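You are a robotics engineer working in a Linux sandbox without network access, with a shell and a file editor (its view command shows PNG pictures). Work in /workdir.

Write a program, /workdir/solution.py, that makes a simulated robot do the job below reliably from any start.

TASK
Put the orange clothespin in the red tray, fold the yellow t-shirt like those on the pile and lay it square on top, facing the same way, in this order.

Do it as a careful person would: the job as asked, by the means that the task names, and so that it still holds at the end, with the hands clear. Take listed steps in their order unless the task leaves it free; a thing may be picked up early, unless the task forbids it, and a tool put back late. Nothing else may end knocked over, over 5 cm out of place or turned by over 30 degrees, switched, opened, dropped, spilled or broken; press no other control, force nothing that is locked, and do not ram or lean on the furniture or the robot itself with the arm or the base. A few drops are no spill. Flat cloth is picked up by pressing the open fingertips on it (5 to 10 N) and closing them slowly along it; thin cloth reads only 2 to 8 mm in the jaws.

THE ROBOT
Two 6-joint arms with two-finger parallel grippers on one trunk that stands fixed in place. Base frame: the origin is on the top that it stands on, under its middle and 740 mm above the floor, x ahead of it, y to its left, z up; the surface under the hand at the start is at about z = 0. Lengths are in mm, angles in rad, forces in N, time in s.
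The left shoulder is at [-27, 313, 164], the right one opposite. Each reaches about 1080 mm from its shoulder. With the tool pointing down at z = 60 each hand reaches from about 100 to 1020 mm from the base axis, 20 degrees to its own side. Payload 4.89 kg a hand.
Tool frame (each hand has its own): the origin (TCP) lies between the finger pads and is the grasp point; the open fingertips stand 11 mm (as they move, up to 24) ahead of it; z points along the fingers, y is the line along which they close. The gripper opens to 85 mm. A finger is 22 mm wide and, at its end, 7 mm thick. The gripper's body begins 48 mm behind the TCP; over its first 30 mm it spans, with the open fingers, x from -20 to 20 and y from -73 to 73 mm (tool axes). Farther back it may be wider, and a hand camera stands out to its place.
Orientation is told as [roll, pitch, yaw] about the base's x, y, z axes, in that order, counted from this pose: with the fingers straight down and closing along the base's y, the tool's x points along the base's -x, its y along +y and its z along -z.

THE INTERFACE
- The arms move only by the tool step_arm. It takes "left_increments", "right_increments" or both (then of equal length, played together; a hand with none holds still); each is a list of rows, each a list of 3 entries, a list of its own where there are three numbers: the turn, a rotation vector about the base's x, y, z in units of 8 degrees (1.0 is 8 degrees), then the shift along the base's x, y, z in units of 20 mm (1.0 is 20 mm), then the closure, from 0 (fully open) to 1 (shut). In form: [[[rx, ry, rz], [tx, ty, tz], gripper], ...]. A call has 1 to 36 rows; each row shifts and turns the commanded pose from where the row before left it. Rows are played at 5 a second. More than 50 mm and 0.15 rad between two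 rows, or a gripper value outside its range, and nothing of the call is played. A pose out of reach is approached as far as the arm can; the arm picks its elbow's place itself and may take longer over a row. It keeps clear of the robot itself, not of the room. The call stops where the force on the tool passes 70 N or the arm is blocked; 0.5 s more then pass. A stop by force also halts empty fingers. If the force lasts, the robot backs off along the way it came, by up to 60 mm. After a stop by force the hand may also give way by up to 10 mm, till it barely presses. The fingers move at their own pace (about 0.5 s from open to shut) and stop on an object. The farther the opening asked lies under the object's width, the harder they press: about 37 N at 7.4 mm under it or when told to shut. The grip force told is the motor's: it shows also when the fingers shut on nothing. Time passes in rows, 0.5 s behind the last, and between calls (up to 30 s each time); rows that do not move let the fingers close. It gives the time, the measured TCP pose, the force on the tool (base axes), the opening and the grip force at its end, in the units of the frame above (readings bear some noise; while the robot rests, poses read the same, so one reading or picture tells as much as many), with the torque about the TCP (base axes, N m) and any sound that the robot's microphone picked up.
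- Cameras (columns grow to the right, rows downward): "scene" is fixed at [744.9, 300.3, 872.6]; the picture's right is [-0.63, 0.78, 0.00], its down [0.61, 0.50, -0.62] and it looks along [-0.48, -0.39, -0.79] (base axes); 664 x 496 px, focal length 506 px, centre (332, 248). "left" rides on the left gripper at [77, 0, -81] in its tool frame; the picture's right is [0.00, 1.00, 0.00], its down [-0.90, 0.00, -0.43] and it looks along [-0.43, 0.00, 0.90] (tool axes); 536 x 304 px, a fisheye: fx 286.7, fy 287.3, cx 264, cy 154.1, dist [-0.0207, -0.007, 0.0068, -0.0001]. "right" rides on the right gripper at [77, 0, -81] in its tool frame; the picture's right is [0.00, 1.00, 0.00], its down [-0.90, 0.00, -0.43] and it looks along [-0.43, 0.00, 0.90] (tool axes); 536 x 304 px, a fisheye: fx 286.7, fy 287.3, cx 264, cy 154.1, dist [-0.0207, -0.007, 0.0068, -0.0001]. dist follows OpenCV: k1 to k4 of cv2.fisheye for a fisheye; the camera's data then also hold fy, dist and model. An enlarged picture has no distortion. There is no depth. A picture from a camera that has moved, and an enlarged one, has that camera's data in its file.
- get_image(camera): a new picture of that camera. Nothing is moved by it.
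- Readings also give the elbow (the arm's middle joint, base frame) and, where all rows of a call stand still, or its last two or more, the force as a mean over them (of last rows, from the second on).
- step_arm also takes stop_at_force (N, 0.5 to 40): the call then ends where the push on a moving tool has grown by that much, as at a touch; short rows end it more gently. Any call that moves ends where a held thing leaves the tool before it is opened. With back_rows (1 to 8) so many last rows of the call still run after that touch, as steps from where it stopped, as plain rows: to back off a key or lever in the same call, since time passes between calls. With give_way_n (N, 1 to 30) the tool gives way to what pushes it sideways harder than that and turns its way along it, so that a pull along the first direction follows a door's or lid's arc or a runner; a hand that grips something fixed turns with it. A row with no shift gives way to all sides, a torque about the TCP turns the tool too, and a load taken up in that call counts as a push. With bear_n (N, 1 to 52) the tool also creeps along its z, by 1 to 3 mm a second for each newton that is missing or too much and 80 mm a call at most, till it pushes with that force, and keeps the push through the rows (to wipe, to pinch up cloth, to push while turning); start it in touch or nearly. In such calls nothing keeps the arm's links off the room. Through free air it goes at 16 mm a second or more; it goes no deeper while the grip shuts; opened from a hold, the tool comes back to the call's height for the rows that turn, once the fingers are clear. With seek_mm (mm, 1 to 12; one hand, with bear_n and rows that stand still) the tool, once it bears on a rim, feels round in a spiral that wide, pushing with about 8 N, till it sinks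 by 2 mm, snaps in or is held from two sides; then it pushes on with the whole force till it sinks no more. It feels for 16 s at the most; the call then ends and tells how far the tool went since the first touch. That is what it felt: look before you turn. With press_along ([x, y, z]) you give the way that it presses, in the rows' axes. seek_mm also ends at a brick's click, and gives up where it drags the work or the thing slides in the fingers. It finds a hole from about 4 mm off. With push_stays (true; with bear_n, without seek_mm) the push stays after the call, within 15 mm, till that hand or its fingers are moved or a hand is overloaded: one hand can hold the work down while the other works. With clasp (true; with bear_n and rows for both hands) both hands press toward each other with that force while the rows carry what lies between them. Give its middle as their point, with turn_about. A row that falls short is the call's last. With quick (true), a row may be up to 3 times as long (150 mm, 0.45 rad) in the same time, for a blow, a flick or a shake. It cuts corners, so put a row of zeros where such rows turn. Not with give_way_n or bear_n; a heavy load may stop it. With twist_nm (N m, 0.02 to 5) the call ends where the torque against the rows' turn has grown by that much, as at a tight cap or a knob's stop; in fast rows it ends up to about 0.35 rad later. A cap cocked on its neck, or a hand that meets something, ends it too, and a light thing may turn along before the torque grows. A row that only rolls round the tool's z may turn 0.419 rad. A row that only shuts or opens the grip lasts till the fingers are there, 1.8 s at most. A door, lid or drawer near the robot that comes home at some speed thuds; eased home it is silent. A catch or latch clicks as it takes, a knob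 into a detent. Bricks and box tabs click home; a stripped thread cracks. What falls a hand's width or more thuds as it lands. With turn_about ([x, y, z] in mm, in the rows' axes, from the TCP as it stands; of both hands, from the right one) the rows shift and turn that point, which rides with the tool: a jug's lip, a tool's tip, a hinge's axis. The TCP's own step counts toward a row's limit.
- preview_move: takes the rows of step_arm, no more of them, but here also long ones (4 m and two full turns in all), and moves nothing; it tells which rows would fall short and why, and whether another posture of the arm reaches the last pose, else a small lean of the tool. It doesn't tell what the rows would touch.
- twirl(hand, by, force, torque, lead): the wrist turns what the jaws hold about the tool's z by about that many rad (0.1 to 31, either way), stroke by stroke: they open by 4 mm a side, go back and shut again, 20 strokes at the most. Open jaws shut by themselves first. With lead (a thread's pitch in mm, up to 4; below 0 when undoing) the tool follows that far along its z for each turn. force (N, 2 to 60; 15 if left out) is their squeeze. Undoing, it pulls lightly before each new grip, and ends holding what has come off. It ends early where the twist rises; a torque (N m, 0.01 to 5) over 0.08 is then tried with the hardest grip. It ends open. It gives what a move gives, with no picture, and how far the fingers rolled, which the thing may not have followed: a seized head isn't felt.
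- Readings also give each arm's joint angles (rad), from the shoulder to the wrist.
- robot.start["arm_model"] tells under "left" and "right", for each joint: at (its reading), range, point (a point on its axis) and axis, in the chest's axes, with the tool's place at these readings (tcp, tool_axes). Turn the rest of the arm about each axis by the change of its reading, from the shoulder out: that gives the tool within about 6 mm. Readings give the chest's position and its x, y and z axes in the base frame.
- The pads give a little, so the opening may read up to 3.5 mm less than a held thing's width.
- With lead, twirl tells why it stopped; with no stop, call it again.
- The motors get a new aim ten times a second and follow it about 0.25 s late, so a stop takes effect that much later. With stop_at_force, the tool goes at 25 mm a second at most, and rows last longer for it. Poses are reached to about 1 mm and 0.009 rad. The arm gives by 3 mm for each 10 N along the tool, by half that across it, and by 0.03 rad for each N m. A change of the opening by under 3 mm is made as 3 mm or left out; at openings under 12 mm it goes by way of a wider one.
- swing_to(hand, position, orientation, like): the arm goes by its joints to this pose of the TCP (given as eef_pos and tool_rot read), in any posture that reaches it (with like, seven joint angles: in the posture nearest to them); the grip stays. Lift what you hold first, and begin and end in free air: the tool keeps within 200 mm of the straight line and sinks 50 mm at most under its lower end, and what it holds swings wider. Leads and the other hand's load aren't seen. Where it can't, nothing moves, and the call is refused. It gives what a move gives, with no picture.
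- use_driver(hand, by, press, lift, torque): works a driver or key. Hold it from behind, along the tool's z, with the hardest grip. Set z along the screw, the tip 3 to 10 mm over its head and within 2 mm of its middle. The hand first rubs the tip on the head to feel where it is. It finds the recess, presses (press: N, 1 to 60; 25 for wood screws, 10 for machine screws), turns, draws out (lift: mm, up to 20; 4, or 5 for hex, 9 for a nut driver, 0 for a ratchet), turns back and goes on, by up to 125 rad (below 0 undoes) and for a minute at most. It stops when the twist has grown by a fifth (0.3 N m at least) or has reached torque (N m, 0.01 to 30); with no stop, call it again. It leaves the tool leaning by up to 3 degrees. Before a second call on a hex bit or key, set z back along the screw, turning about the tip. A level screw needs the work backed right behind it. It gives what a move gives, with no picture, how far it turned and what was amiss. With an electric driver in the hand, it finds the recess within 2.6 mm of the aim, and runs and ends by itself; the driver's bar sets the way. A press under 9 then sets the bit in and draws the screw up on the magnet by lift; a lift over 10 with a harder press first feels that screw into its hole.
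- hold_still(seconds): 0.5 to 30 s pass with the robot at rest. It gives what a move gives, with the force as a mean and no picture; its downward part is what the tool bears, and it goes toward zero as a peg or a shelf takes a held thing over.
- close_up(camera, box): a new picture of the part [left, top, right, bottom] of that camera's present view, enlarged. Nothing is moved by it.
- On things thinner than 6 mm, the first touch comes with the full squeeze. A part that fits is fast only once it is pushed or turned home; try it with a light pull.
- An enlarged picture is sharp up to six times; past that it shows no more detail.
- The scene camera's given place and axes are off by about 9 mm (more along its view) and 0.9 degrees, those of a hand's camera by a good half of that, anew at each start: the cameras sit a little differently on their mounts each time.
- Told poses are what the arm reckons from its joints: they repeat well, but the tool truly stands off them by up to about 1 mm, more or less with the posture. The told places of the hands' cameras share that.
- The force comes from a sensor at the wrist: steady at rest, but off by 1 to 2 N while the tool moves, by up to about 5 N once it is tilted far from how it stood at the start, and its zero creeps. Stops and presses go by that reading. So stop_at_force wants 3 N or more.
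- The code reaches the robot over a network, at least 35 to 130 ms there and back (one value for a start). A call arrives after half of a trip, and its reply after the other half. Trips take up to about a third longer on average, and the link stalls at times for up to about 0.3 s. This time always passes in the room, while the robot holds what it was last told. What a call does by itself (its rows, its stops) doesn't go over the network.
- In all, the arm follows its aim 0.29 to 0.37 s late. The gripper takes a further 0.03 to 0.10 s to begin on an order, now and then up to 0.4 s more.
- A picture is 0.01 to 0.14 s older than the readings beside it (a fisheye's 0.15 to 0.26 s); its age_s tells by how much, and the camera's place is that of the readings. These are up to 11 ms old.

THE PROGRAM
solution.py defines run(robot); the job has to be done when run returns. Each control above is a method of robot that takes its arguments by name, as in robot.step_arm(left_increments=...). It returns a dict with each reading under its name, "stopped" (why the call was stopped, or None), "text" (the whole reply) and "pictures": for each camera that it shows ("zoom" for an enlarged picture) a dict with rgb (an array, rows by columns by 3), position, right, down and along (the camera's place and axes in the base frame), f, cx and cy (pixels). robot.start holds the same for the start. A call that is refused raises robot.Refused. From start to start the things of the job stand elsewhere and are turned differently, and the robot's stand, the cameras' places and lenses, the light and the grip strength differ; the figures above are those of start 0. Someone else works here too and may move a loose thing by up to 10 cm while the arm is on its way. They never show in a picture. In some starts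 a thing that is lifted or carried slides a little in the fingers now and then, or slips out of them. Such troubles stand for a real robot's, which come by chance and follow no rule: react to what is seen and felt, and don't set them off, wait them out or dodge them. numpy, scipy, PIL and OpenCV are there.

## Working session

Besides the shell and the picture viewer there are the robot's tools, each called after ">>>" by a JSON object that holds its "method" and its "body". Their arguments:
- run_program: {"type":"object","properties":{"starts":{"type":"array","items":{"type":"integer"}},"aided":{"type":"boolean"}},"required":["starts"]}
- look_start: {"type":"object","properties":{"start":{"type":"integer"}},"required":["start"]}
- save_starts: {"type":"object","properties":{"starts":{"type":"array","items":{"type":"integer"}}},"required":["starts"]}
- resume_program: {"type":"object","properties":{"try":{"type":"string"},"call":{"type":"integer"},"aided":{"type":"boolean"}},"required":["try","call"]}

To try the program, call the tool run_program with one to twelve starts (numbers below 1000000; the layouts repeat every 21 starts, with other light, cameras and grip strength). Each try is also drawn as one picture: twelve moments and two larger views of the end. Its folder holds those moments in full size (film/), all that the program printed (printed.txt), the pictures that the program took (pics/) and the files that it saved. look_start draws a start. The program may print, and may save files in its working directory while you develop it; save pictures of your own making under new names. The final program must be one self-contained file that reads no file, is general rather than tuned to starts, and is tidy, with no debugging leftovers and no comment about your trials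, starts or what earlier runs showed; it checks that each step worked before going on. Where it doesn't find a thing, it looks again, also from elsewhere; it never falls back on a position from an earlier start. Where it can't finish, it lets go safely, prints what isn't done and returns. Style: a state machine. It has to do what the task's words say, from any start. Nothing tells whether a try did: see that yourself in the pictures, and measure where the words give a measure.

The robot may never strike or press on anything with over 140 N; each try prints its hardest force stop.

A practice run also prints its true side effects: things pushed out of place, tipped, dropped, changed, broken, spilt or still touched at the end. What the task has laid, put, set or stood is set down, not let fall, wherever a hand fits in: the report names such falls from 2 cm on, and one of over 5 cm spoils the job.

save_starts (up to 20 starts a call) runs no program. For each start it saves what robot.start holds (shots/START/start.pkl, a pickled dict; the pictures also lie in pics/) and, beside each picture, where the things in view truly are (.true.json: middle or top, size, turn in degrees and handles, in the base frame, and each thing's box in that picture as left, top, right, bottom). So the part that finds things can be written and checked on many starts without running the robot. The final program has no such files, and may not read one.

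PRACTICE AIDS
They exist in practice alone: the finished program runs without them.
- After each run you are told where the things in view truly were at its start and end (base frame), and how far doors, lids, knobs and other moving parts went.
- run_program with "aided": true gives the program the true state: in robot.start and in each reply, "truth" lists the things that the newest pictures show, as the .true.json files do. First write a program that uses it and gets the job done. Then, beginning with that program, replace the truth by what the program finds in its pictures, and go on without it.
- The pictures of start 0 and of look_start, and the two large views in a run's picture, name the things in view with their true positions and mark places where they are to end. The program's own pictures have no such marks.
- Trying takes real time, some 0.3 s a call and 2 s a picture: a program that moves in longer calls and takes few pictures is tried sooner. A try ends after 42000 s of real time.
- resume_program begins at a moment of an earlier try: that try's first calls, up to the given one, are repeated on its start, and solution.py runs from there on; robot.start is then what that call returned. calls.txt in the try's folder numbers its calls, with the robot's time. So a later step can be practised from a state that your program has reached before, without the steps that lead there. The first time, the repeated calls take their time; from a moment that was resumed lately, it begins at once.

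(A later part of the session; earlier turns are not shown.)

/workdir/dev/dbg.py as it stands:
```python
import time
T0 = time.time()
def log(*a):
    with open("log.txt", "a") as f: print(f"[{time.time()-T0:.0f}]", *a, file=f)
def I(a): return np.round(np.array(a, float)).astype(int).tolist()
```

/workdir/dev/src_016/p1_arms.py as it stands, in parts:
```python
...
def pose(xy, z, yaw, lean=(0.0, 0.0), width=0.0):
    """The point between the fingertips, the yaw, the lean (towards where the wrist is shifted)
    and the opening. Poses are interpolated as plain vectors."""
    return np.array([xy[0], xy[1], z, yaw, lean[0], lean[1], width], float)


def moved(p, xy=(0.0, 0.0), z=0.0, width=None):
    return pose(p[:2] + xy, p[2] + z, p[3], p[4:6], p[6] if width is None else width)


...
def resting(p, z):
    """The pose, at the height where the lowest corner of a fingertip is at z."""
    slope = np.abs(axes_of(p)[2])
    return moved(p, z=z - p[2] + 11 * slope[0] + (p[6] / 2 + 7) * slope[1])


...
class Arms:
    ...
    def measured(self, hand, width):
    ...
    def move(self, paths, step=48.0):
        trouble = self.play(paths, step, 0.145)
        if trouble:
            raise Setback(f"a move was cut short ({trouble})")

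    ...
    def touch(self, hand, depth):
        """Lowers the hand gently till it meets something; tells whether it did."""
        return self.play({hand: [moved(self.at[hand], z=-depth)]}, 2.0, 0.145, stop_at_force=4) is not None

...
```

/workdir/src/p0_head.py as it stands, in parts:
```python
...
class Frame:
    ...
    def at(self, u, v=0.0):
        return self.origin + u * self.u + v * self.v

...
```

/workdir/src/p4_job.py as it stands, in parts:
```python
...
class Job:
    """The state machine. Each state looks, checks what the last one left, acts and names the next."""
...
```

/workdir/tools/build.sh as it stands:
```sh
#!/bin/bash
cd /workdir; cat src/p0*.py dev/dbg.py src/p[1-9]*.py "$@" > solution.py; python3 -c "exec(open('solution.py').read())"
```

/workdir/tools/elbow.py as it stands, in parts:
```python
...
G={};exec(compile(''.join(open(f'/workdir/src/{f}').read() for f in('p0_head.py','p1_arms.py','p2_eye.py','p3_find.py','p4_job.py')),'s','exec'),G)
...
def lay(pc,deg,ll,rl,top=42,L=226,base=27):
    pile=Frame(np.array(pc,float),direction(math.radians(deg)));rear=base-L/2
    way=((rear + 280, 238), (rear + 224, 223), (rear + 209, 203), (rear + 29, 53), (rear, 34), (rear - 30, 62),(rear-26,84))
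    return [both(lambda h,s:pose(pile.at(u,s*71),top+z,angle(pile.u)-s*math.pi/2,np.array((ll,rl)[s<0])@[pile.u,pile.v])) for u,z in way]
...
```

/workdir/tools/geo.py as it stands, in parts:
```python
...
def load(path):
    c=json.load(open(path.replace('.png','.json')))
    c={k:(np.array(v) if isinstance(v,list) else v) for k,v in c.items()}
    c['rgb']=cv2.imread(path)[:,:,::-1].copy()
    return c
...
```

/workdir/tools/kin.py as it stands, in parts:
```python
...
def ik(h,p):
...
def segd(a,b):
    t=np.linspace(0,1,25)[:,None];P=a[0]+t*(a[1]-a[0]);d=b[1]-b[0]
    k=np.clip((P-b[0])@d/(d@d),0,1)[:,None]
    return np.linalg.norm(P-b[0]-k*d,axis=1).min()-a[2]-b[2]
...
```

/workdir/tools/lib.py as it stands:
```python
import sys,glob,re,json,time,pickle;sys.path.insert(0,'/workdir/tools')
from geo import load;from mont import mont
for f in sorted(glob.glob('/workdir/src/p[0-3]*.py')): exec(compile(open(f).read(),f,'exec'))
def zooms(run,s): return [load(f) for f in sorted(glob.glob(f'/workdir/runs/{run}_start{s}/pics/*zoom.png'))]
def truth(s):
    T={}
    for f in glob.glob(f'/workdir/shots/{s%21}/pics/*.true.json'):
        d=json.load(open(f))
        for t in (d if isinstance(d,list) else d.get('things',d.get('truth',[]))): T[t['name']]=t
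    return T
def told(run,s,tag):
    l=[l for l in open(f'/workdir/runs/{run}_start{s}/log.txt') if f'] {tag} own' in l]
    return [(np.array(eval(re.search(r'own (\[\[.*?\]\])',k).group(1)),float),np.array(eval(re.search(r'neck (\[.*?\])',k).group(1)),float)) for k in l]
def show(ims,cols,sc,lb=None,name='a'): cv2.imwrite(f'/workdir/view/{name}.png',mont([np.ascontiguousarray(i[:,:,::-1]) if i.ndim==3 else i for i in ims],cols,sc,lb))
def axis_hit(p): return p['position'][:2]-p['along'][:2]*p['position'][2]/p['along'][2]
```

```bash
cd /workdir; cut -c1-330 runs/017_start109/log.txt | head -40; echo; cut -c1-400 runs/017_start6/log.txt; echo; for s in 13 100 101 102 103 104 105 106 107 108; do echo == $s; grep -E "pin|gripped|tray|set down|SETB" runs/017_start$s/log.txt | cut -c1-200; done
```

```text
[34] mount left [-3.7877, -3.1799, 10.0199, 0.0003, 0.0068, -0.0075] 320 [-0.03  0.05]
[38] mount right [4.5733, -2.8757, 8.5118, 0.001, 0.0064, -0.0099] 645 [0.01 0.09]
[49] edge 687.8401361192856 pile 41.0 [3, 201] 2.4 [218, 181]
[58]    preview 12 left hand would fall short: row 6, 7, 8, 9, 10, 11, 12 (row 6: the arm would meet the robot's body; short by 19.0 mm and 0.035 rad; no clear posture reaches the last pose from here; it does with the tool turned by [0.087, 0.524, 0.0] rad about the base axes)
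[58]    preview 26 left hand would fall short: row 18, 19, 20, 21, 22, 23, 24, 25, 26 (row 18: the arm would meet the robot's body; short by 4.0 mm and 0.052 rad; no clear posture reaches the last pose from here; it does with the tool turned by [0.262, -0.052, 0.0] rad about the
[59]    preview 12 left hand would fall short: row 10, 11, 12 (row 10: the arm would meet the robot's body; short by 17.0 mm and 0.0 rad; no clear posture reaches the last pose from here; it does with the tool turned by [0.052, 0.262, 0.0] rad about the base axes)
[59]    preview 26 left hand would fall short: row 26 (row 26: the arm would meet the robot's body; short by 14.0 mm and 0.0 rad; no clear posture reaches the last pose from here; it does with the tool turned by [0.244, -0.052, -0.07] rad about the base axes)
[59]    preview 11 left hand would fall short: row 9, 10, 11 (row 9: the arm would meet the robot's body; short by 9.0 mm and 0.0 rad; no clear posture reaches the last pose from here; it does with the tool turned by [0.052, 0.262, 0.035] rad about the base axes)
[59]    preview 27 left hand would fall short: row 27 (row 27: the arm would meet the robot's body; short by 13.0 mm and 0.0 rad; no clear posture reaches the last pose from here; it does with the tool turned by [0.244, -0.035, -0.052] rad about the base axes)
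[59]    preview 11 every row is in reach
[63] pin [187, 339] -9 [72, 17] lean [-0.18  0.33 -0.22] [0.0, 0.0, 0.0]
[71] gripped 0.0 [187, 339, 9] [] [1, 0, 0]
[73] SETBACK pick_pin the clothespin is not in the hand
[82]    preview 12 left hand would fall short: row 6, 7, 8, 9, 10, 11, 12 (row 6: the arm would meet the robot's body; short by 20.0 mm and 0.035 rad; no clear posture reaches the last pose from here; it does with the tool turned by [0.087, 0.524, 0.0] rad about the base axes)
[82]    preview 26 left hand would fall short: row 18, 19, 20, 21, 22, 23, 24, 25, 26 (row 18: the arm would meet the robot's body; short by 5.0 mm and 0.07 rad; no clear posture reaches the last pose from here; it does with the tool turned by [0.524, -0.087, 0.0] rad about the 
[82]    preview 12 left hand would fall short: row 10, 11, 12 (row 10: the arm would meet the robot's body; short by 17.0 mm and 0.0 rad; no clear posture reaches the last pose from here; it does with the tool turned by [0.052, 0.262, 0.0] rad about the base axes)
[83]    preview 26 left hand would fall short: row 26 (row 26: the arm would meet the robot's body; short by 24.0 mm and 0.0 rad; no clear posture reaches the last pose from here; it does with the tool turned by [0.244, -0.052, -0.07] rad about the base axes)
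[83]    preview 11 left hand would fall short: row 9, 10, 11 (row 9: the arm would meet the robot's body; short by 11.0 mm and 0.0 rad; no clear posture reaches the last pose from here; it does with the tool turned by [0.052, 0.262, 0.017] rad about the base axes)
[83]    preview 27 left hand would fall short: row 27 (row 27: the arm would meet the robot's body; short by 13.0 mm and 0.0 rad; no clear posture reaches the last pose from here; it does with the tool turned by [0.244, -0.035, -0.052] rad about the base axes)
[83]    preview 11 every row is in reach
[86] pin [187, 339] -9 [72, 17] lean [-0.18  0.33 -0.22] [0.0, 0.0, 0.0]
[94] gripped 0.0 [187, 339, 9] [] [0, 0, 0]
[96] SETBACK pick_pin the clothespin is not in the hand
[104]    preview 12 left hand would fall short: row 6, 7, 8, 9, 10, 11, 12 (row 6: the arm would meet the robot's body; short by 19.0 mm and 0.035 rad; no clear posture reaches the last pose from here; it does with the tool turned by [0.087, 0.524, 0.0] rad about the base axes)
[104]    preview 26 left hand would fall short: row 18, 19, 20, 21, 22, 23, 24, 25, 26 (row 18: the arm would meet the robot's body; short by 5.0 mm and 0.07 rad; no clear posture reaches the last pose from here; it does with the tool turned by [0.262, -0.052, 0.0] rad about the 
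[105]    preview 12 left hand would fall short: row 10, 11, 12 (row 10: the arm would meet the robot's body; short by 17.0 mm and 0.0 rad; no clear posture reaches the last pose from here; it does with the tool turned by [0.052, 0.262, 0.0] rad about the base axes)
[105]    preview 26 left hand would fall short: row 26 (row 26: the arm would meet the robot's body; short by 24.0 mm and 0.0 rad; no clear posture reaches the last pose from here; it does with the tool turned by [0.244, -0.052, -0.07] rad about the base axes)
[105]    preview 11 left hand would fall short: row 9, 10, 11 (row 9: the arm would meet the robot's body; short by 9.0 mm and 0.0 rad; no clear posture reaches the last pose from here; it does with the tool turned by [0.052, 0.262, 0.035] rad about the base axes)
[105]    preview 27 left hand would fall short: row 27 (row 27: the arm would meet the robot's body; short by 13.0 mm and 0.0 rad; no clear posture reaches the last pose from here; it does with the tool turned by [0.244, -0.035, -0.052] rad about the base axes)
[105]    preview 11 every row is in reach
[108] pin [187, 339] -9 [72, 17] lean [-0.18  0.33 -0.22] [0.0, 0.0, 0.0]
[116] gripped 0.0 [187, 339, 9] [] [0, 0, 0]
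[118] SETBACK pick_pin the clothespin is not in the hand
[126]    preview 12 left hand would fall short: row 6, 7, 8, 9, 10, 11, 12 (row 6: the arm would meet the robot's body; short by 19.0 mm and 0.035 rad; no clear posture reaches the last pose from here; it does with the tool turned by [0.087, 0.524, 0.0] rad about the base axes)
[127]    preview 26 left hand would fall short: row 18, 19, 20, 21, 22, 23, 24, 25, 26 (row 18: the arm would meet the robot's body; short by 5.0 mm and 0.07 rad; no clear posture reaches the last pose from here; it does with the tool turned by [0.262, -0.052, 0.0] rad about the 
[127]    preview 12 left hand would fall short: row 10, 11, 12 (row 10: the arm would meet the robot's body; short by 17.0 mm and 0.0 rad; no clear posture reaches the last pose from here; it does with the tool turned by [0.052, 0.262, 0.0] rad about the base axes)
[127]    preview 26 left hand would fall short: row 26 (row 26: the arm would meet the robot's body; short by 24.0 mm and 0.0 rad; no clear posture reaches the last pose from here; it does with the tool turned by [0.244, -0.052, -0.07] rad about the base axes)
[127]    preview 11 left hand would fall short: row 9, 10, 11 (row 9: the arm would meet the robot's body; short by 9.0 mm and 0.0 rad; no clear posture reaches the last pose from here; it does with the tool turned by [0.052, 0.262, 0.017] rad about the base axes)
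[128]    preview 27 left hand would fall short: row 27 (row 27: the arm would meet the robot's body; short by 14.0 mm and 0.0 rad; no clear posture reaches the last pose from here; it does with the tool turned by [0.244, -0.035, -0.052] rad about the base axes)
[128]    preview 11 every row is in reach

[37] mount left [-5.4712, 0.3913, 3.0799, -0.0038, 0.0007, -0.0042] 221 [-0.03  0.05]
[39] mount right [5.4601, -2.0054, 5.9967, -0.0132, -0.003, 0.0125] 479 [-0.    0.05]
[49] edge 638.1648909766244 pile 39.0 [-5, 190] 11.1 [218, 180]
[58]    preview 12 left hand would fall short: row 6, 7, 8, 9, 10, 11, 12 (row 6: the arm would meet the robot's body; short by 33.0 mm and 0.122 rad; no clear posture reaches the last pose from here; it does with the tool turned by [0.297, 0.419, 0.0] rad about the base axes)
[58]    preview 24 left hand would fall short: row 16, 17, 18, 19, 20, 21, 22, 23, 24 (row 16: the arm would meet the robot's body; short by 12.0 mm and 0.14 rad; no clear posture reaches the last pose from here; it does with the tool turned by [0.262, 0.052, 0.0] rad about the 
[58]    preview 11 left hand would fall short: row 11 (row 11: the arm would meet the robot's body; short by 28.0 mm and 0.0 rad; no clear posture reaches the last pose from here; it does with the tool turned by [-0.035, 0.262, 0.052] rad about the base axes)
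[59]    preview 24 left hand would fall short: row 24 (row 24: the arm would meet the robot's body; short by 20.0 mm and 0.0 rad; no clear posture reaches the last pose from here; it does with the tool turned by [-0.035, 0.262, 0.052] rad about the base axes)
[59]    preview 11 left hand would fall short: row 11 (row 11: the arm would meet the robot's body; short by 28.0 mm and 0.0 rad; no clear posture reaches the last pose from here; it does with the tool turned by [-0.035, 0.262, 0.052] rad about the base axes)
[59]    preview 24 left hand would fall short: row 24 (row 24: the arm would meet the robot's body; short by 20.0 mm and 0.0 rad; no clear posture reaches the last pose from here; it does with the tool turned by [-0.035, 0.262, 0.052] rad about the base axes)
[59]    preview 11 every row is in reach
[63] pin [182, 340] -36 [72, 20] lean [-0.62  0.33 -0.22] [0.0, 0.0, 11.0]
[73] gripped 14.9 [182, 340, 17] [-1] [0, -2, 0]
[75]    preview 5 every row is in reach
[80] over tray [199, 222, 74] ([196, 224], [69, 15]) ([196, 222], [96, 87]) [199, 222] 14.9
[88] set down [199, 222, 34] 34 [0, -1, 0] 14.9
[101]    preview 33 left hand would fall short: row 20, 21, 22, 23, 24, 25 (row 20: the arm would meet the other arm; short by 17.0 mm and 0.0 rad; another posture of the arm reaches the last pose)
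[101]    preview 29 right hand would fall short: row 20, 21, 22, 23, 24, 25, 26, 27, 28, 29 (row 20: the arm would meet the other arm; short by 56.0 mm and 0.175 rad; another posture of the arm reaches the last pose)
[102]    preview 29 right hand would fall short: row 21, 22, 23, 24, 25, 26, 27 (row 21: the arm would meet the other arm; short by 35.0 mm and 0.105 rad; another posture of the arm reaches the last pose)
[102]    preview 29 every row is in reach
[102] cuffs [[222, -332], [292, -519]] holding [ 286.77 -305.04   14.27   -1.21    0.33    0.33    0.  ] [540, -220, 400]

== 13
[59] pin [258, 260] 82 [76, 16] lean [-1.7  0.   0. ] [11.0, 11.0, 11.0]
[70] gripped 14.4 [258, 260, 12] [1, -1] [0, 0, 0]
[77] over tray [369, 240, 58] ([370, 241], [79, 16]) ([366, 244], [99, 84]) [369, 240] 14.4
[86] set down [369, 240, 18] 18 [0, 0, 0] 14.4
== 100
[61] pin [274, 321] 70 [70, 20] lean [ 1.23  0.22 -0.11] [11.0, 0.0, 0.0]
[70] gripped 14.8 [274, 321, 8] [] [0, 0, 0]
[78] over tray [283, 139, 65] ([281, 135], [67, 20]) ([281, 137], [96, 84]) [283, 139] 14.4
[86] set down [283, 139, 25] 25 [0, 0, 0] 14.4
== 101
[58] pin [302, 364] -84 [73, 16] lean [1.68 0.   0.  ] [0.0, 0.0, 0.0]
[66] gripped 14.3 [302, 364, 2] [] [1, -1, 0]
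[74] over tray [340, 190, 59] ([342, 186], [72, 17]) ([340, 189], [99, 88]) [340, 190] 14.3
[82] set down [340, 190, 19] 19 [0, -1, 0] 14.3
== 102
[69] pin [326, 320] 44 [73, 16] lean [0.71 0.   0.  ] [11.0, 0.0, 0.0]
[79] gripped 14.8 [326, 320, 12] [-1] [0, 1, 1]
[87] over tray [373, 201, 70] ([370, 199], [68, 15]) ([370, 202], [97, 85]) [373, 201] 14.4
[95] set down [373, 201, 30] 30 [0, 0, 0] 14.4
== 103
[63] pin [340, 324] -47 [74, 15] lean [-0.83  0.    0.  ] [0.0, 0.0, 0.0]
[71] gripped 14.4 [340, 324, 2] [] [0, 0, 0]
[80] over tray [262, 142, 59] ([264, 143], [81, 18]) ([262, 143], [100, 90]) [262, 142] 14.4
[88] set down [262, 142, 19] 19 [0, 0, 0] 14.4
== 104
[57] pin [270, 337] -46 [74, 17] lean [-0.79  0.18 -0.18] [0.0, 0.0, 11.0]
[65] gripped 14.8 [270, 337, 15] [-1] [0, 1, 1]
[72] over tray [327, 223, 72] ([326, 224], [74, 16]) ([327, 224], [98, 88]) [327, 223] 14.8
[80] set down [327, 223, 32] 32 [0, 0, 2] 14.8
== 105
[57] pin [372, 253] 69 [74, 17] lean [1.19 0.   0.  ] [0.0, 0.0, 0.0]
[67] gripped 14.5 [372, 253, 2] [] [0, 0, 0]
[73] over tray [288, 155, 59] ([289, 154], [79, 17]) ([288, 153], [97, 88]) [288, 155] 14.5
[81] set down [288, 155, 19] 19 [1, 0, 0] 14.5
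== 106
[55] pin [330, 258] 56 [76, 16] lean [0.98 0.   0.  ] [11.0, 11.0, 0.0]
[65] gripped 14.3 [330, 258, 12] [1, -1] [1, 0, 0]
[72] over tray [284, 151, 70] ([283, 149], [79, 17]) ([283, 150], [98, 88]) [284, 151] 14.3
[81] set down [284, 151, 30] 30 [0, 0, 0] 14.3
== 107
[56] pin [291, 302] -15 [73, 16] lean [-0.28  0.    0.  ] [11.0, 11.0, 11.0]
[66] gripped 14.5 [291, 302, 12] [-1] [0, 0, -1]
[76] over tray [262, 149, 58] ([261, 148], [78, 18]) ([262, 151], [97, 87]) [262, 149] 14.5
[83] set down [262, 149, 18] 18 [0, 1, 0] 14.5
== 108
[65] pin [280, 365] 62 [71, 16] lean [1.08 0.12 0.22] [0.0, 0.0, 0.0]
[73] gripped 14.4 [280, 365, 5] [] [0, 0, 0]
[81] over tray [318, 187, 62] ([317, 186], [73, 17]) ([317, 187], [97, 88]) [318, 187] 14.4
[89] set down [318, 187, 22] 22 [-1, 0, 0] 14.4
```

```bash
cd /workdir && grep -E "pin|gripped|over tray|set down" runs/016_start4/log.txt runs/015_start4/log.txt | cut -c1-200; grep -vE "preview" runs/017_start109/log.txt | cut -c1-200; sed -n 24,48p runs/017_start109/calls.txt | tr '\n' ';'; ls runs/017_start109/film; ls runs/017_start109/pics | head -60 | tr '\n' ' '
```

```text
runs/016_start4/log.txt:[74] pin [188, 343] -11 [71, 17] lean [-0.2   0.34 -0.21] 16.0
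runs/016_start4/log.txt:[84] gripped 14.1 [188, 343, 9] [] [-1, 0, 0]
runs/016_start4/log.txt:[92] over tray [218, 193, 63] ([216, 195], [71, 18]) ([216, 193], [98, 89]) [218, 193] 14.1
runs/016_start4/log.txt:[99] set down [218, 193, 24] [-1, 0, 0]
runs/015_start4/log.txt:[49] pin [188, 344] -11 [72, 16] lean [-0.2   0.34 -0.21] 16.0
runs/015_start4/log.txt:[56] gripped 14.1 [188, 344, 9] [] [-1, 0, 0]
runs/015_start4/log.txt:[62] over tray [217, 193, 63] ([216, 194], [72, 18]) ([217, 193], [100, 90]) [217, 193] 14.1
runs/015_start4/log.txt:[68] set down [217, 193, 24] [-1, 0, 1]
[34] mount left [-3.7877, -3.1799, 10.0199, 0.0003, 0.0068, -0.0075] 320 [-0.03  0.05]
[38] mount right [4.5733, -2.8757, 8.5118, 0.001, 0.0064, -0.0099] 645 [0.01 0.09]
[49] edge 687.8401361192856 pile 41.0 [3, 201] 2.4 [218, 181]
[63] pin [187, 339] -9 [72, 17] lean [-0.18  0.33 -0.22] [0.0, 0.0, 0.0]
[71] gripped 0.0 [187, 339, 9] [] [1, 0, 0]
[73] SETBACK pick_pin the clothespin is not in the hand
[86] pin [187, 339] -9 [72, 17] lean [-0.18  0.33 -0.22] [0.0, 0.0, 0.0]
[94] gripped 0.0 [187, 339, 9] [] [0, 0, 0]
[96] SETBACK pick_pin the clothespin is not in the hand
[108] pin [187, 339] -9 [72, 17] lean [-0.18  0.33 -0.22] [0.0, 0.0, 0.0]
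[116] gripped 0.0 [187, 339, 9] [] [0, 0, 0]
[118] SETBACK pick_pin the clothespin is not in the hand
[131] pin [187, 339] -9 [72, 17] lean [-0.18  0.33 -0.22] [0.0, 0.0, 0.0]
[139] gripped 0.0 [187, 339, 9] [] [0, 1, 0]
[141] SETBACK pick_pin the clothespin is not in the hand
[152] pin [187, 339] -9 [72, 17] lean [-0.18  0.33 -0.22] [0.0, 0.0, 0.0]
[159] gripped 0.0 [187, 339, 20] [-1] [0, 0, 0]
[160] SETBACK pick_pin a move was cut short (out of reach)
[171] pin [187, 339] -9 [72, 17] lean [-0.18  0.33 -0.22] [0.0, 0.0, 0.0]
[178] gripped 0.0 [187, 339, 9] [] [0, 0, 0]
[180] SETBACK pick_pin the clothespin is not in the hand
[190] pin [187, 339] -9 [72, 17] lean [-0.18  0.33 -0.22] [0.0, 0.0, 0.0]
[197] gripped 0.0 [187, 339, 9] [] [1, 0, 0]
[198] SETBACK pick_pin the clothespin is not in the hand
24 29.9 s step_arm;25 30.0 s close_up;26 30.5 s preview_move;27 30.6 s preview_move;28 30.7 s preview_move;29 30.8 s preview_move;30 30.8 s preview_move;31 30.9 s preview_move;32 31.0 s preview_move;33 32.9 s step_arm;34 33.0 s close_up;35 34.3 s step_arm;36 38.0 s step_arm;37 40.1 s step_arm;38 41.5 s step_arm;39 42.4 s step_arm;40 43.5 s step_arm;41 45.0 s step_arm;42 46.9 s step_arm;43 46.9 s close_up;44 47.4 s preview_move;45 47.5 s preview_move;46 47.7 s preview_move;47 47.8 s preview_move;48 47.8 s preview_move;00_0s.png
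01_11s.png
02_21s.png
03_38s.png
04_50s.png
05_61s.png
06_73s.png
07_88s.png
08_99s.png
09_121s.png
10_138s.png
11_146s.png
000_left.json 000_left.png 000_right.json 000_right.png 000_scene.json 000_scene.png 002_zoom.json 002_zoom.png 003_zoom.json 003_zoom.png 005_zoom.json 005_zoom.png 008_zoom.json 008_zoom.png 010_zoom.json 010_zoom.png 011_zoom.json 011_zoom.png 013_zoom.json 013_zoom.png 014_zoom.json 014_zoom.png 017_zoom.json 017_zoom.png 018_zoom.json 018_zoom.png 020_zoom.json 020_zoom.png 022_zoom.json 022_zoom.png 026_zoom.json 026_zoom.png 030_zoom.json 030_zoom.png 040_zoom.json 040_zoom.png 051_zoom.json 051_zoom.png 061_zoom.json 061_zoom.png 072_zoom.json 072_zoom.png 081_zoom.json 081_zoom.png 093_zoom.json 093_zoom.png 102_zoom.json 102_zoom.png 113_zoom.json 113_zoom.png 123_zoom.json 123_zoom.png 134_zoom.json 134_zoom.png 143_zoom.json 143_zoom.png 154_zoom.json 154_zoom.png 163_zoom.json 163_zoom.png 
```

View /workdir/runs/017_start109/film.png

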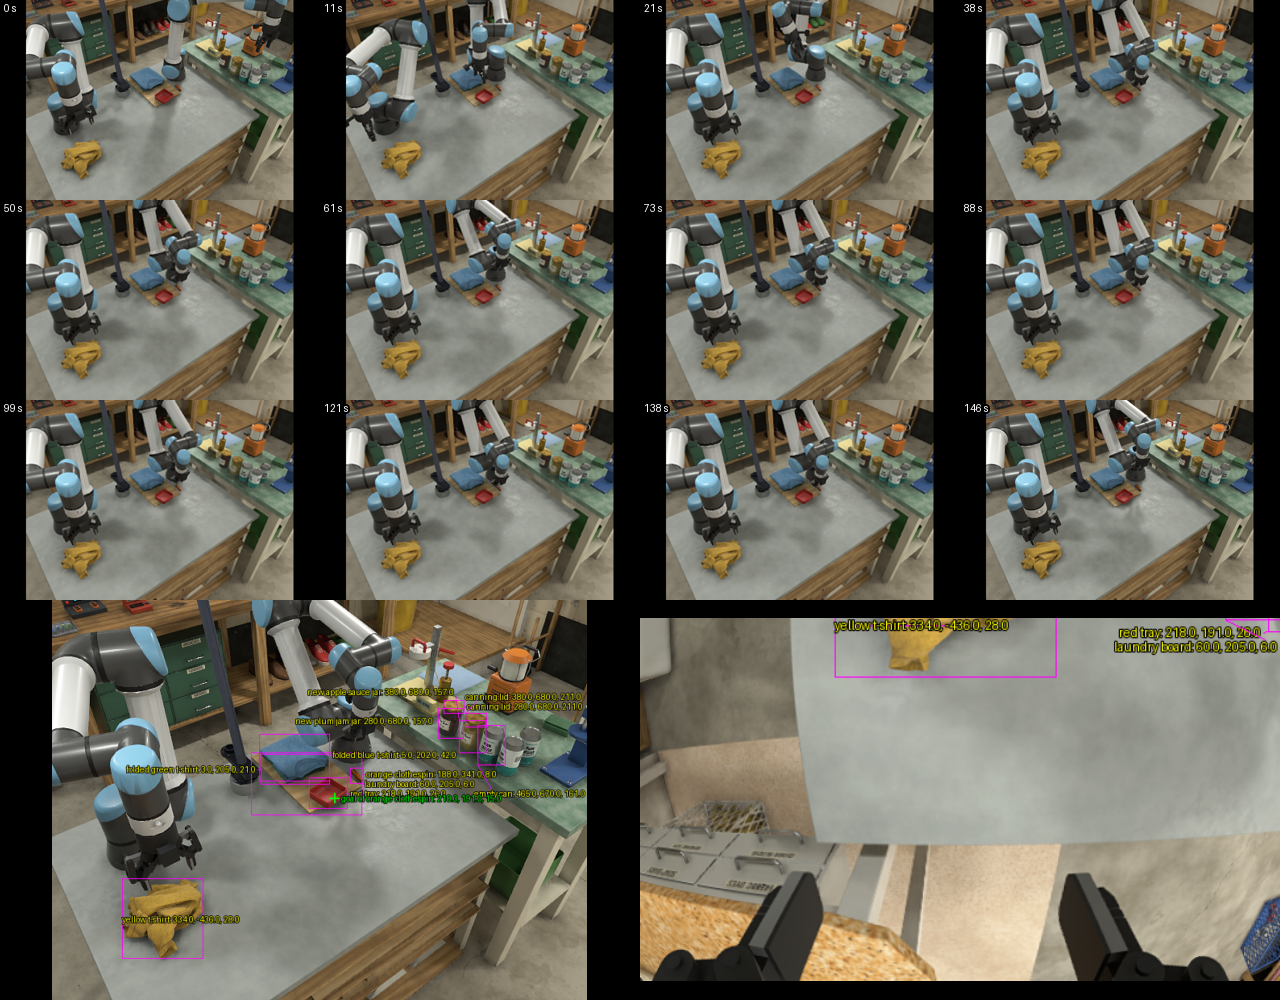

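```bash
cd /workdir && cat > dev/r6.py <<'E'


def run(robot):
    job = Job(robot); arms = job.arms
    arms.at["left"] = arms.measured("left", 30)
    grip = resting(pose((187, 339), 0, -0.18, (0.33, -0.22), 30), 2)
    def rep(tag):
        log(tag, "cmd", arms.at["left"].round(2).tolist(), "meas", arms.measured("left", arms.at["left"][6]).round(2).tolist(), arms.readings["left_joint angles"], arms.readings["text"][:500].replace("\n", " | "))
    rep("start")
    arms.move({"left": [moved(grip, z=55), moved(grip, z=30)]}, 30); rep("30")
    log(arms.touch("left", 30)); rep("down")
    robot.get_image(camera="left"); robot.close_up(camera="scene", box=[330, 20, 560, 260])
    down = arms.at["left"]
    arms.move({"left": [moved(down, width=w) for w in (20, 10, 0, 0)]}); rep("shut")
    robot.get_image(camera="left")
E
tools/build.sh dev/r6.py
```

```text
(no output)
```

>>> {"method": "resume_program", "body": {"try": "017_start109", "call": 34}}

```text
start 109: the program ran to its end; ended at 40 s after 6 calls; force stops 0; side effects: none; picture: runs/018_start109/film.png
truly, at the start (base frame, mm): orange clothespin middle [188.0, 341.0, 8.0], turned 80.0 degrees; red tray inside top [218.0, 191.0, 15.0], turned 100.0 degrees; yellow t-shirt middle [334.0, -436.0, 28.0], its own corners (two of the hem, then the upper outer ends) [[274.0, -409.0, 2.0], [289.0, -500.0, 2.0], [315.0, -531.0, 1.0], [303.0, -348.0, 1.0]], the middle of its top edge [429.0, -472.0, 2.0], 21% lying open; empty can middle [540.0, 670.0, 161.0], turned -30.0 degrees; empty can middle [465.0, 670.0, 161.0], turned 10.0 degrees; canning lid middle [380.0, 680.0, 211.0], turned -10.0 degrees; empty can middle [540.0, 755.0, 161.0], turned 50.0 degrees; new apple sauce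 jar middle [380.0, 680.0, 157.0], turned -10.0 degrees; canning lid middle [280.0, 680.0, 211.0], turned -10.0 degrees; new plum jam jar middle [280.0, 680.0, 157.0], turned -10.0 degrees
truly, at the end (base frame, mm): orange clothespin middle [188.0, 341.0, 8.0], turned 80.0 degrees; red tray inside top [218.0, 191.0, 15.0], turned 100.0 degrees; yellow t-shirt middle [334.0, -436.0, 28.0], its own corners (two of the hem, then the upper outer ends) [[274.0, -409.0, 2.0], [289.0, -500.0, 2.0], [315.0, -531.0, 1.0], [303.0, -348.0, 1.0]], the middle of its top edge [429.0, -472.0, 2.0], 21% lying open; red tray middle [218.0, 191.0, 26.0], turned 100.0 degrees; laundry board middle [60.0, 205.0, 6.0], turned -90.0 degrees; folded blue t-shirt middle [5.0, 202.0, 42.0], turned -89.0 degrees; folded green t-shirt middle [3.0, 205.0, 21.0], turned -91.0 degrees; new plum jam jar middle [280.0, 680.0, 157.0], turned -10.0 degrees; canning lid middle [280.0, 680.0, 211.0], turned -10.0 degrees; new apple sauce jar middle [380.0, 680.0, 157.0], turned -10.0 degrees; canning lid middle [380.0, 680.0, 211.0], turned -10.0 degrees; empty can middle [465.0, 670.0, 161.0], turned 10.0 degrees
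```

```bash
cd /workdir && cat runs/018_start109/log.txt; ls runs/018_start109/pics
```

```text
[22] start cmd [215.65, 316.73, 87.59, -0.18, 0.33, -0.23, 30.0] meas [215.65, 316.73, 87.59, -0.18, 0.33, -0.23, 30.0] [0.113, -0.45, 0.0, 2.496, 1.689, 1.756, -0.03] 1.42 times; it has an f, cx and cy of its own
[23] 30 cmd [187.0, 339.0, 39.27, -0.18, 0.33, -0.22, 30.0] meas [187.07, 338.49, 39.19, -0.19, 0.33, -0.22, 30.0] [0.023, -0.494, 0.0, 2.663, 1.824, 1.78, -0.127] t: 34.3 | left_eef_pos: [194.7, 333.4, 60.9] | left_tool_rot: [0.164, 0.366, -0.155] | left_wrist_force: [0.5, 0.8, 0.0] | left_torque: [-0.08, 0.05, 0.03] | left_grip_width: 29.9 | left_finger_force: 0.0 | left_joint angles: [0.023, -0.494, 0.0, 2.663, 1.824, 1.78, -0.127] | left_elbow: [-142.0, 418.1, 537.9] | right_eef_pos: [499.9, -430.0, 341.1] | right_tool_rot: [-0.002, 0.0, 0.003] | right_wrist_force: [-0.2, -0.2, 0.1] | right_torque: [0.02, -0.03, 0.0] | right_grip_width: 85.3 | right_finger_force: 0.2 | right_joint 
[25] False
[25] down cmd [187.0, 339.0, 9.27, -0.18, 0.33, -0.22, 30.0] meas [187.0, 338.7, 32.98, -0.19, 0.33, -0.22, 30.0] [0.023, -0.48, 0.0, 2.677, 1.855, 1.78, -0.127] t: 38.0 | left_eef_pos: [194.6, 333.6, 54.7] | left_tool_rot: [0.164, 0.365, -0.157] | left_wrist_force: [0.1, 0.1, -0.6] | left_torque: [0.01, 0.02, -0.02] | left_grip_width: 29.9 | left_finger_force: 0.1 | left_joint angles: [0.023, -0.48, 0.0, 2.677, 1.855, 1.78, -0.127] | left_elbow: [-136.1, 416.9, 541.0] | right_eef_pos: [499.9, -430.2, 341.0] | right_tool_rot: [-0.002, 0.0, 0.002] | right_wrist_force: [-0.4, -0.3, 0.1] | right_torque: [0.04, -0.06, 0.0] | right_grip_width: 85.3 | right_finger_force: 0.0 | right_joint 
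[27] shut cmd [187.0, 339.0, 9.27, -0.18, 0.33, -0.22, 0.0] meas [186.97, 338.69, 33.58, -0.19, 0.33, -0.22, 0.0] [0.023, -0.483, 0.0, 2.676, 1.852, 1.78, -0.127] t: 40.2 | left_eef_pos: [194.7, 333.5, 55.7] | left_tool_rot: [0.164, 0.365, -0.157] | left_wrist_force: [0.1, 0.2, -0.7] | left_torque: [0.01, 0.03, -0.02] | left_grip_width: 0.0 | left_finger_force: 27.7 | left_joint angles: [0.023, -0.483, 0.0, 2.676, 1.852, 1.78, -0.127] | left_elbow: [-137.1, 417.0, 540.1] | right_eef_pos: [499.9, -430.2, 341.0] | right_tool_rot: [-0.002, 0.0, 0.003] | right_wrist_force: [-0.4, -0.5, 0.2] | right_torque: [0.07, -0.06, 0.0] | right_grip_width: 85.3 | right_finger_force: 0.1 | right_joint
041_zoom.json
041_zoom.png
045_left.json
045_left.png
046_zoom.json
046_zoom.png
048_left.json
048_left.png
```

```bash
cd /workdir && rm -f view/a.png && python3 - <<'E'
exec(open('tools/lib.py').read())
p=load('runs/017_start109/pics/000_scene.png')
A=np.array([p[k] for k in('right','down','along')]);print(p['position'],p['rgb'].shape)
im=cv2.resize(p['rgb'],None,fx=4,fy=4,interpolation=cv2.INTER_CUBIC)
def pr(P):
    r=A@(np.array(P,float)-p['position']);return tuple(int(round(4*c)) for c in (p['cx']+p['f']*r[0]/r[2],p['cy']+p['f']*r[1]/r[2]))
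for z in range(100,501,50):
    q=pr((65,800,z));cv2.circle(im,q,3,(255,0,255),-1);cv2.putText(im,str(z),(q[0]+25,q[1]),0,.5,(255,0,255),1)
cv2.circle(im,pr((20,771,287)),4,(0,255,0),-1);cv2.circle(im,pr((135,800,256)),4,(0,255,255),-1);cv2.circle(im,pr((280,680,211)),4,(0,255,255),-1)
show([im[:900,1500:2656]],1,1)
E
```

```text
[1188.3 -559.  1135.9] (496, 664, 3)
```

View /workdir/view/a.png

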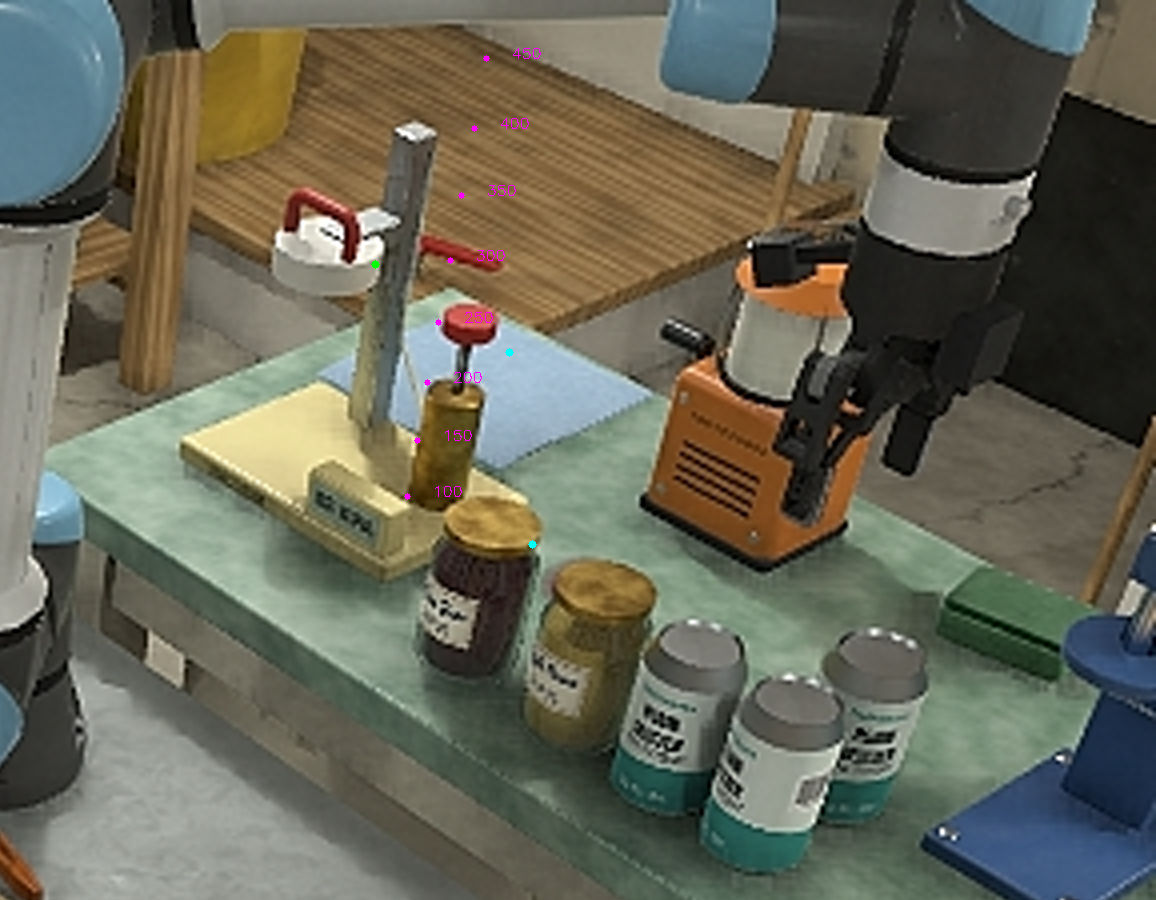

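```bash
cd /workdir && cat > tools/elbow3.py <<'E'
exec(open('/workdir/tools/elbow.py').read().split("if __name__")[0])
P={1:((98,197),1.8,787),10:((103,202),1.2,787),14:((100,224),-1.1,787),15:((53,228),1.8,737),19:((87,212),-5.9,737),2:((84,217),-4.4,737),20:((95,212),2.4,787),4:((2,205),.6,687),6:((-5,190),11,637),7:((52,197),6.5,737)}
def col(T,jy): return [(np.array([T-647,jy+110,100.]),np.array([T-647,jy+110,395.]),20),(np.array([T-682,jy+80,280.]),np.array([T-682,jy+80,310.]),45)]
def gap(p,T,jy):
    k=kin.ik('left',p)
    return -99 if k is None else round(min(kin.segd(k['caps'][n],c) for n in('upper','elbow','fore') for c in col(T,jy)))
for s,(pc,d,T) in P.items():
    o=[]
    for ll in((-.3,0),(-.45,-.3),(-.45,-.4)):
        st=lay(pc,d,ll,(.45,0),42,226,38);ps=[a['left']+(b['left']-a['left'])*t for a,b in zip(st,st[1:]) for t in np.linspace(0,1,12)]
        up=ps[-1].copy();up[2]=220;ps+=[up]+[up+(G['PILE_VIEWS'][0]-up)*t for t in np.linspace(0,1,8)]
        o.append([min(gap(p,T,jy) for p in ps) for jy in(630,680)])
    a,b=G['PILE_APPROACH'],G['PILE_VIEWS'][0]
    print(s,o,'views',[min(gap(a+(b-a)*t,T,jy) for t in np.linspace(0,1,9)) for jy in(630,680)],[gap(p,T,630) for p in G['PILE_VIEWS']])
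E
python3 tools/elbow3.py
```

```text
1 [[-3, 10], [64, 91], [64, 91]] views [64, 91] [64, 118, 132]
10 [[-3, 7], [63, 91], [64, 91]] views [64, 91] [64, 118, 132]
14 [[-99, -99], [50, 81], [63, 91]] views [64, 91] [64, 118, 132]
15 [[-99, -99], [24, 48], [45, 76]] views [45, 76] [45, 97, 96]
19 [[-99, -99], [31, 55], [45, 76]] views [45, 76] [45, 97, 96]
2 [[-99, -99], [29, 51], [45, 76]] views [45, 76] [45, 97, 96]
20 [[-17, -6], [63, 91], [64, 91]] views [64, 91] [64, 118, 132]
4 [[-47, -53], [17, 44], [43, 74]] views [42, 73] [43, 76, 64]
6 [[-54, -48], [20, 53], [42, 73]] views [42, 73] [42, 68, 46]
7 [[-14, -2], [45, 76], [45, 76]] views [45, 76] [45, 97, 96]
```

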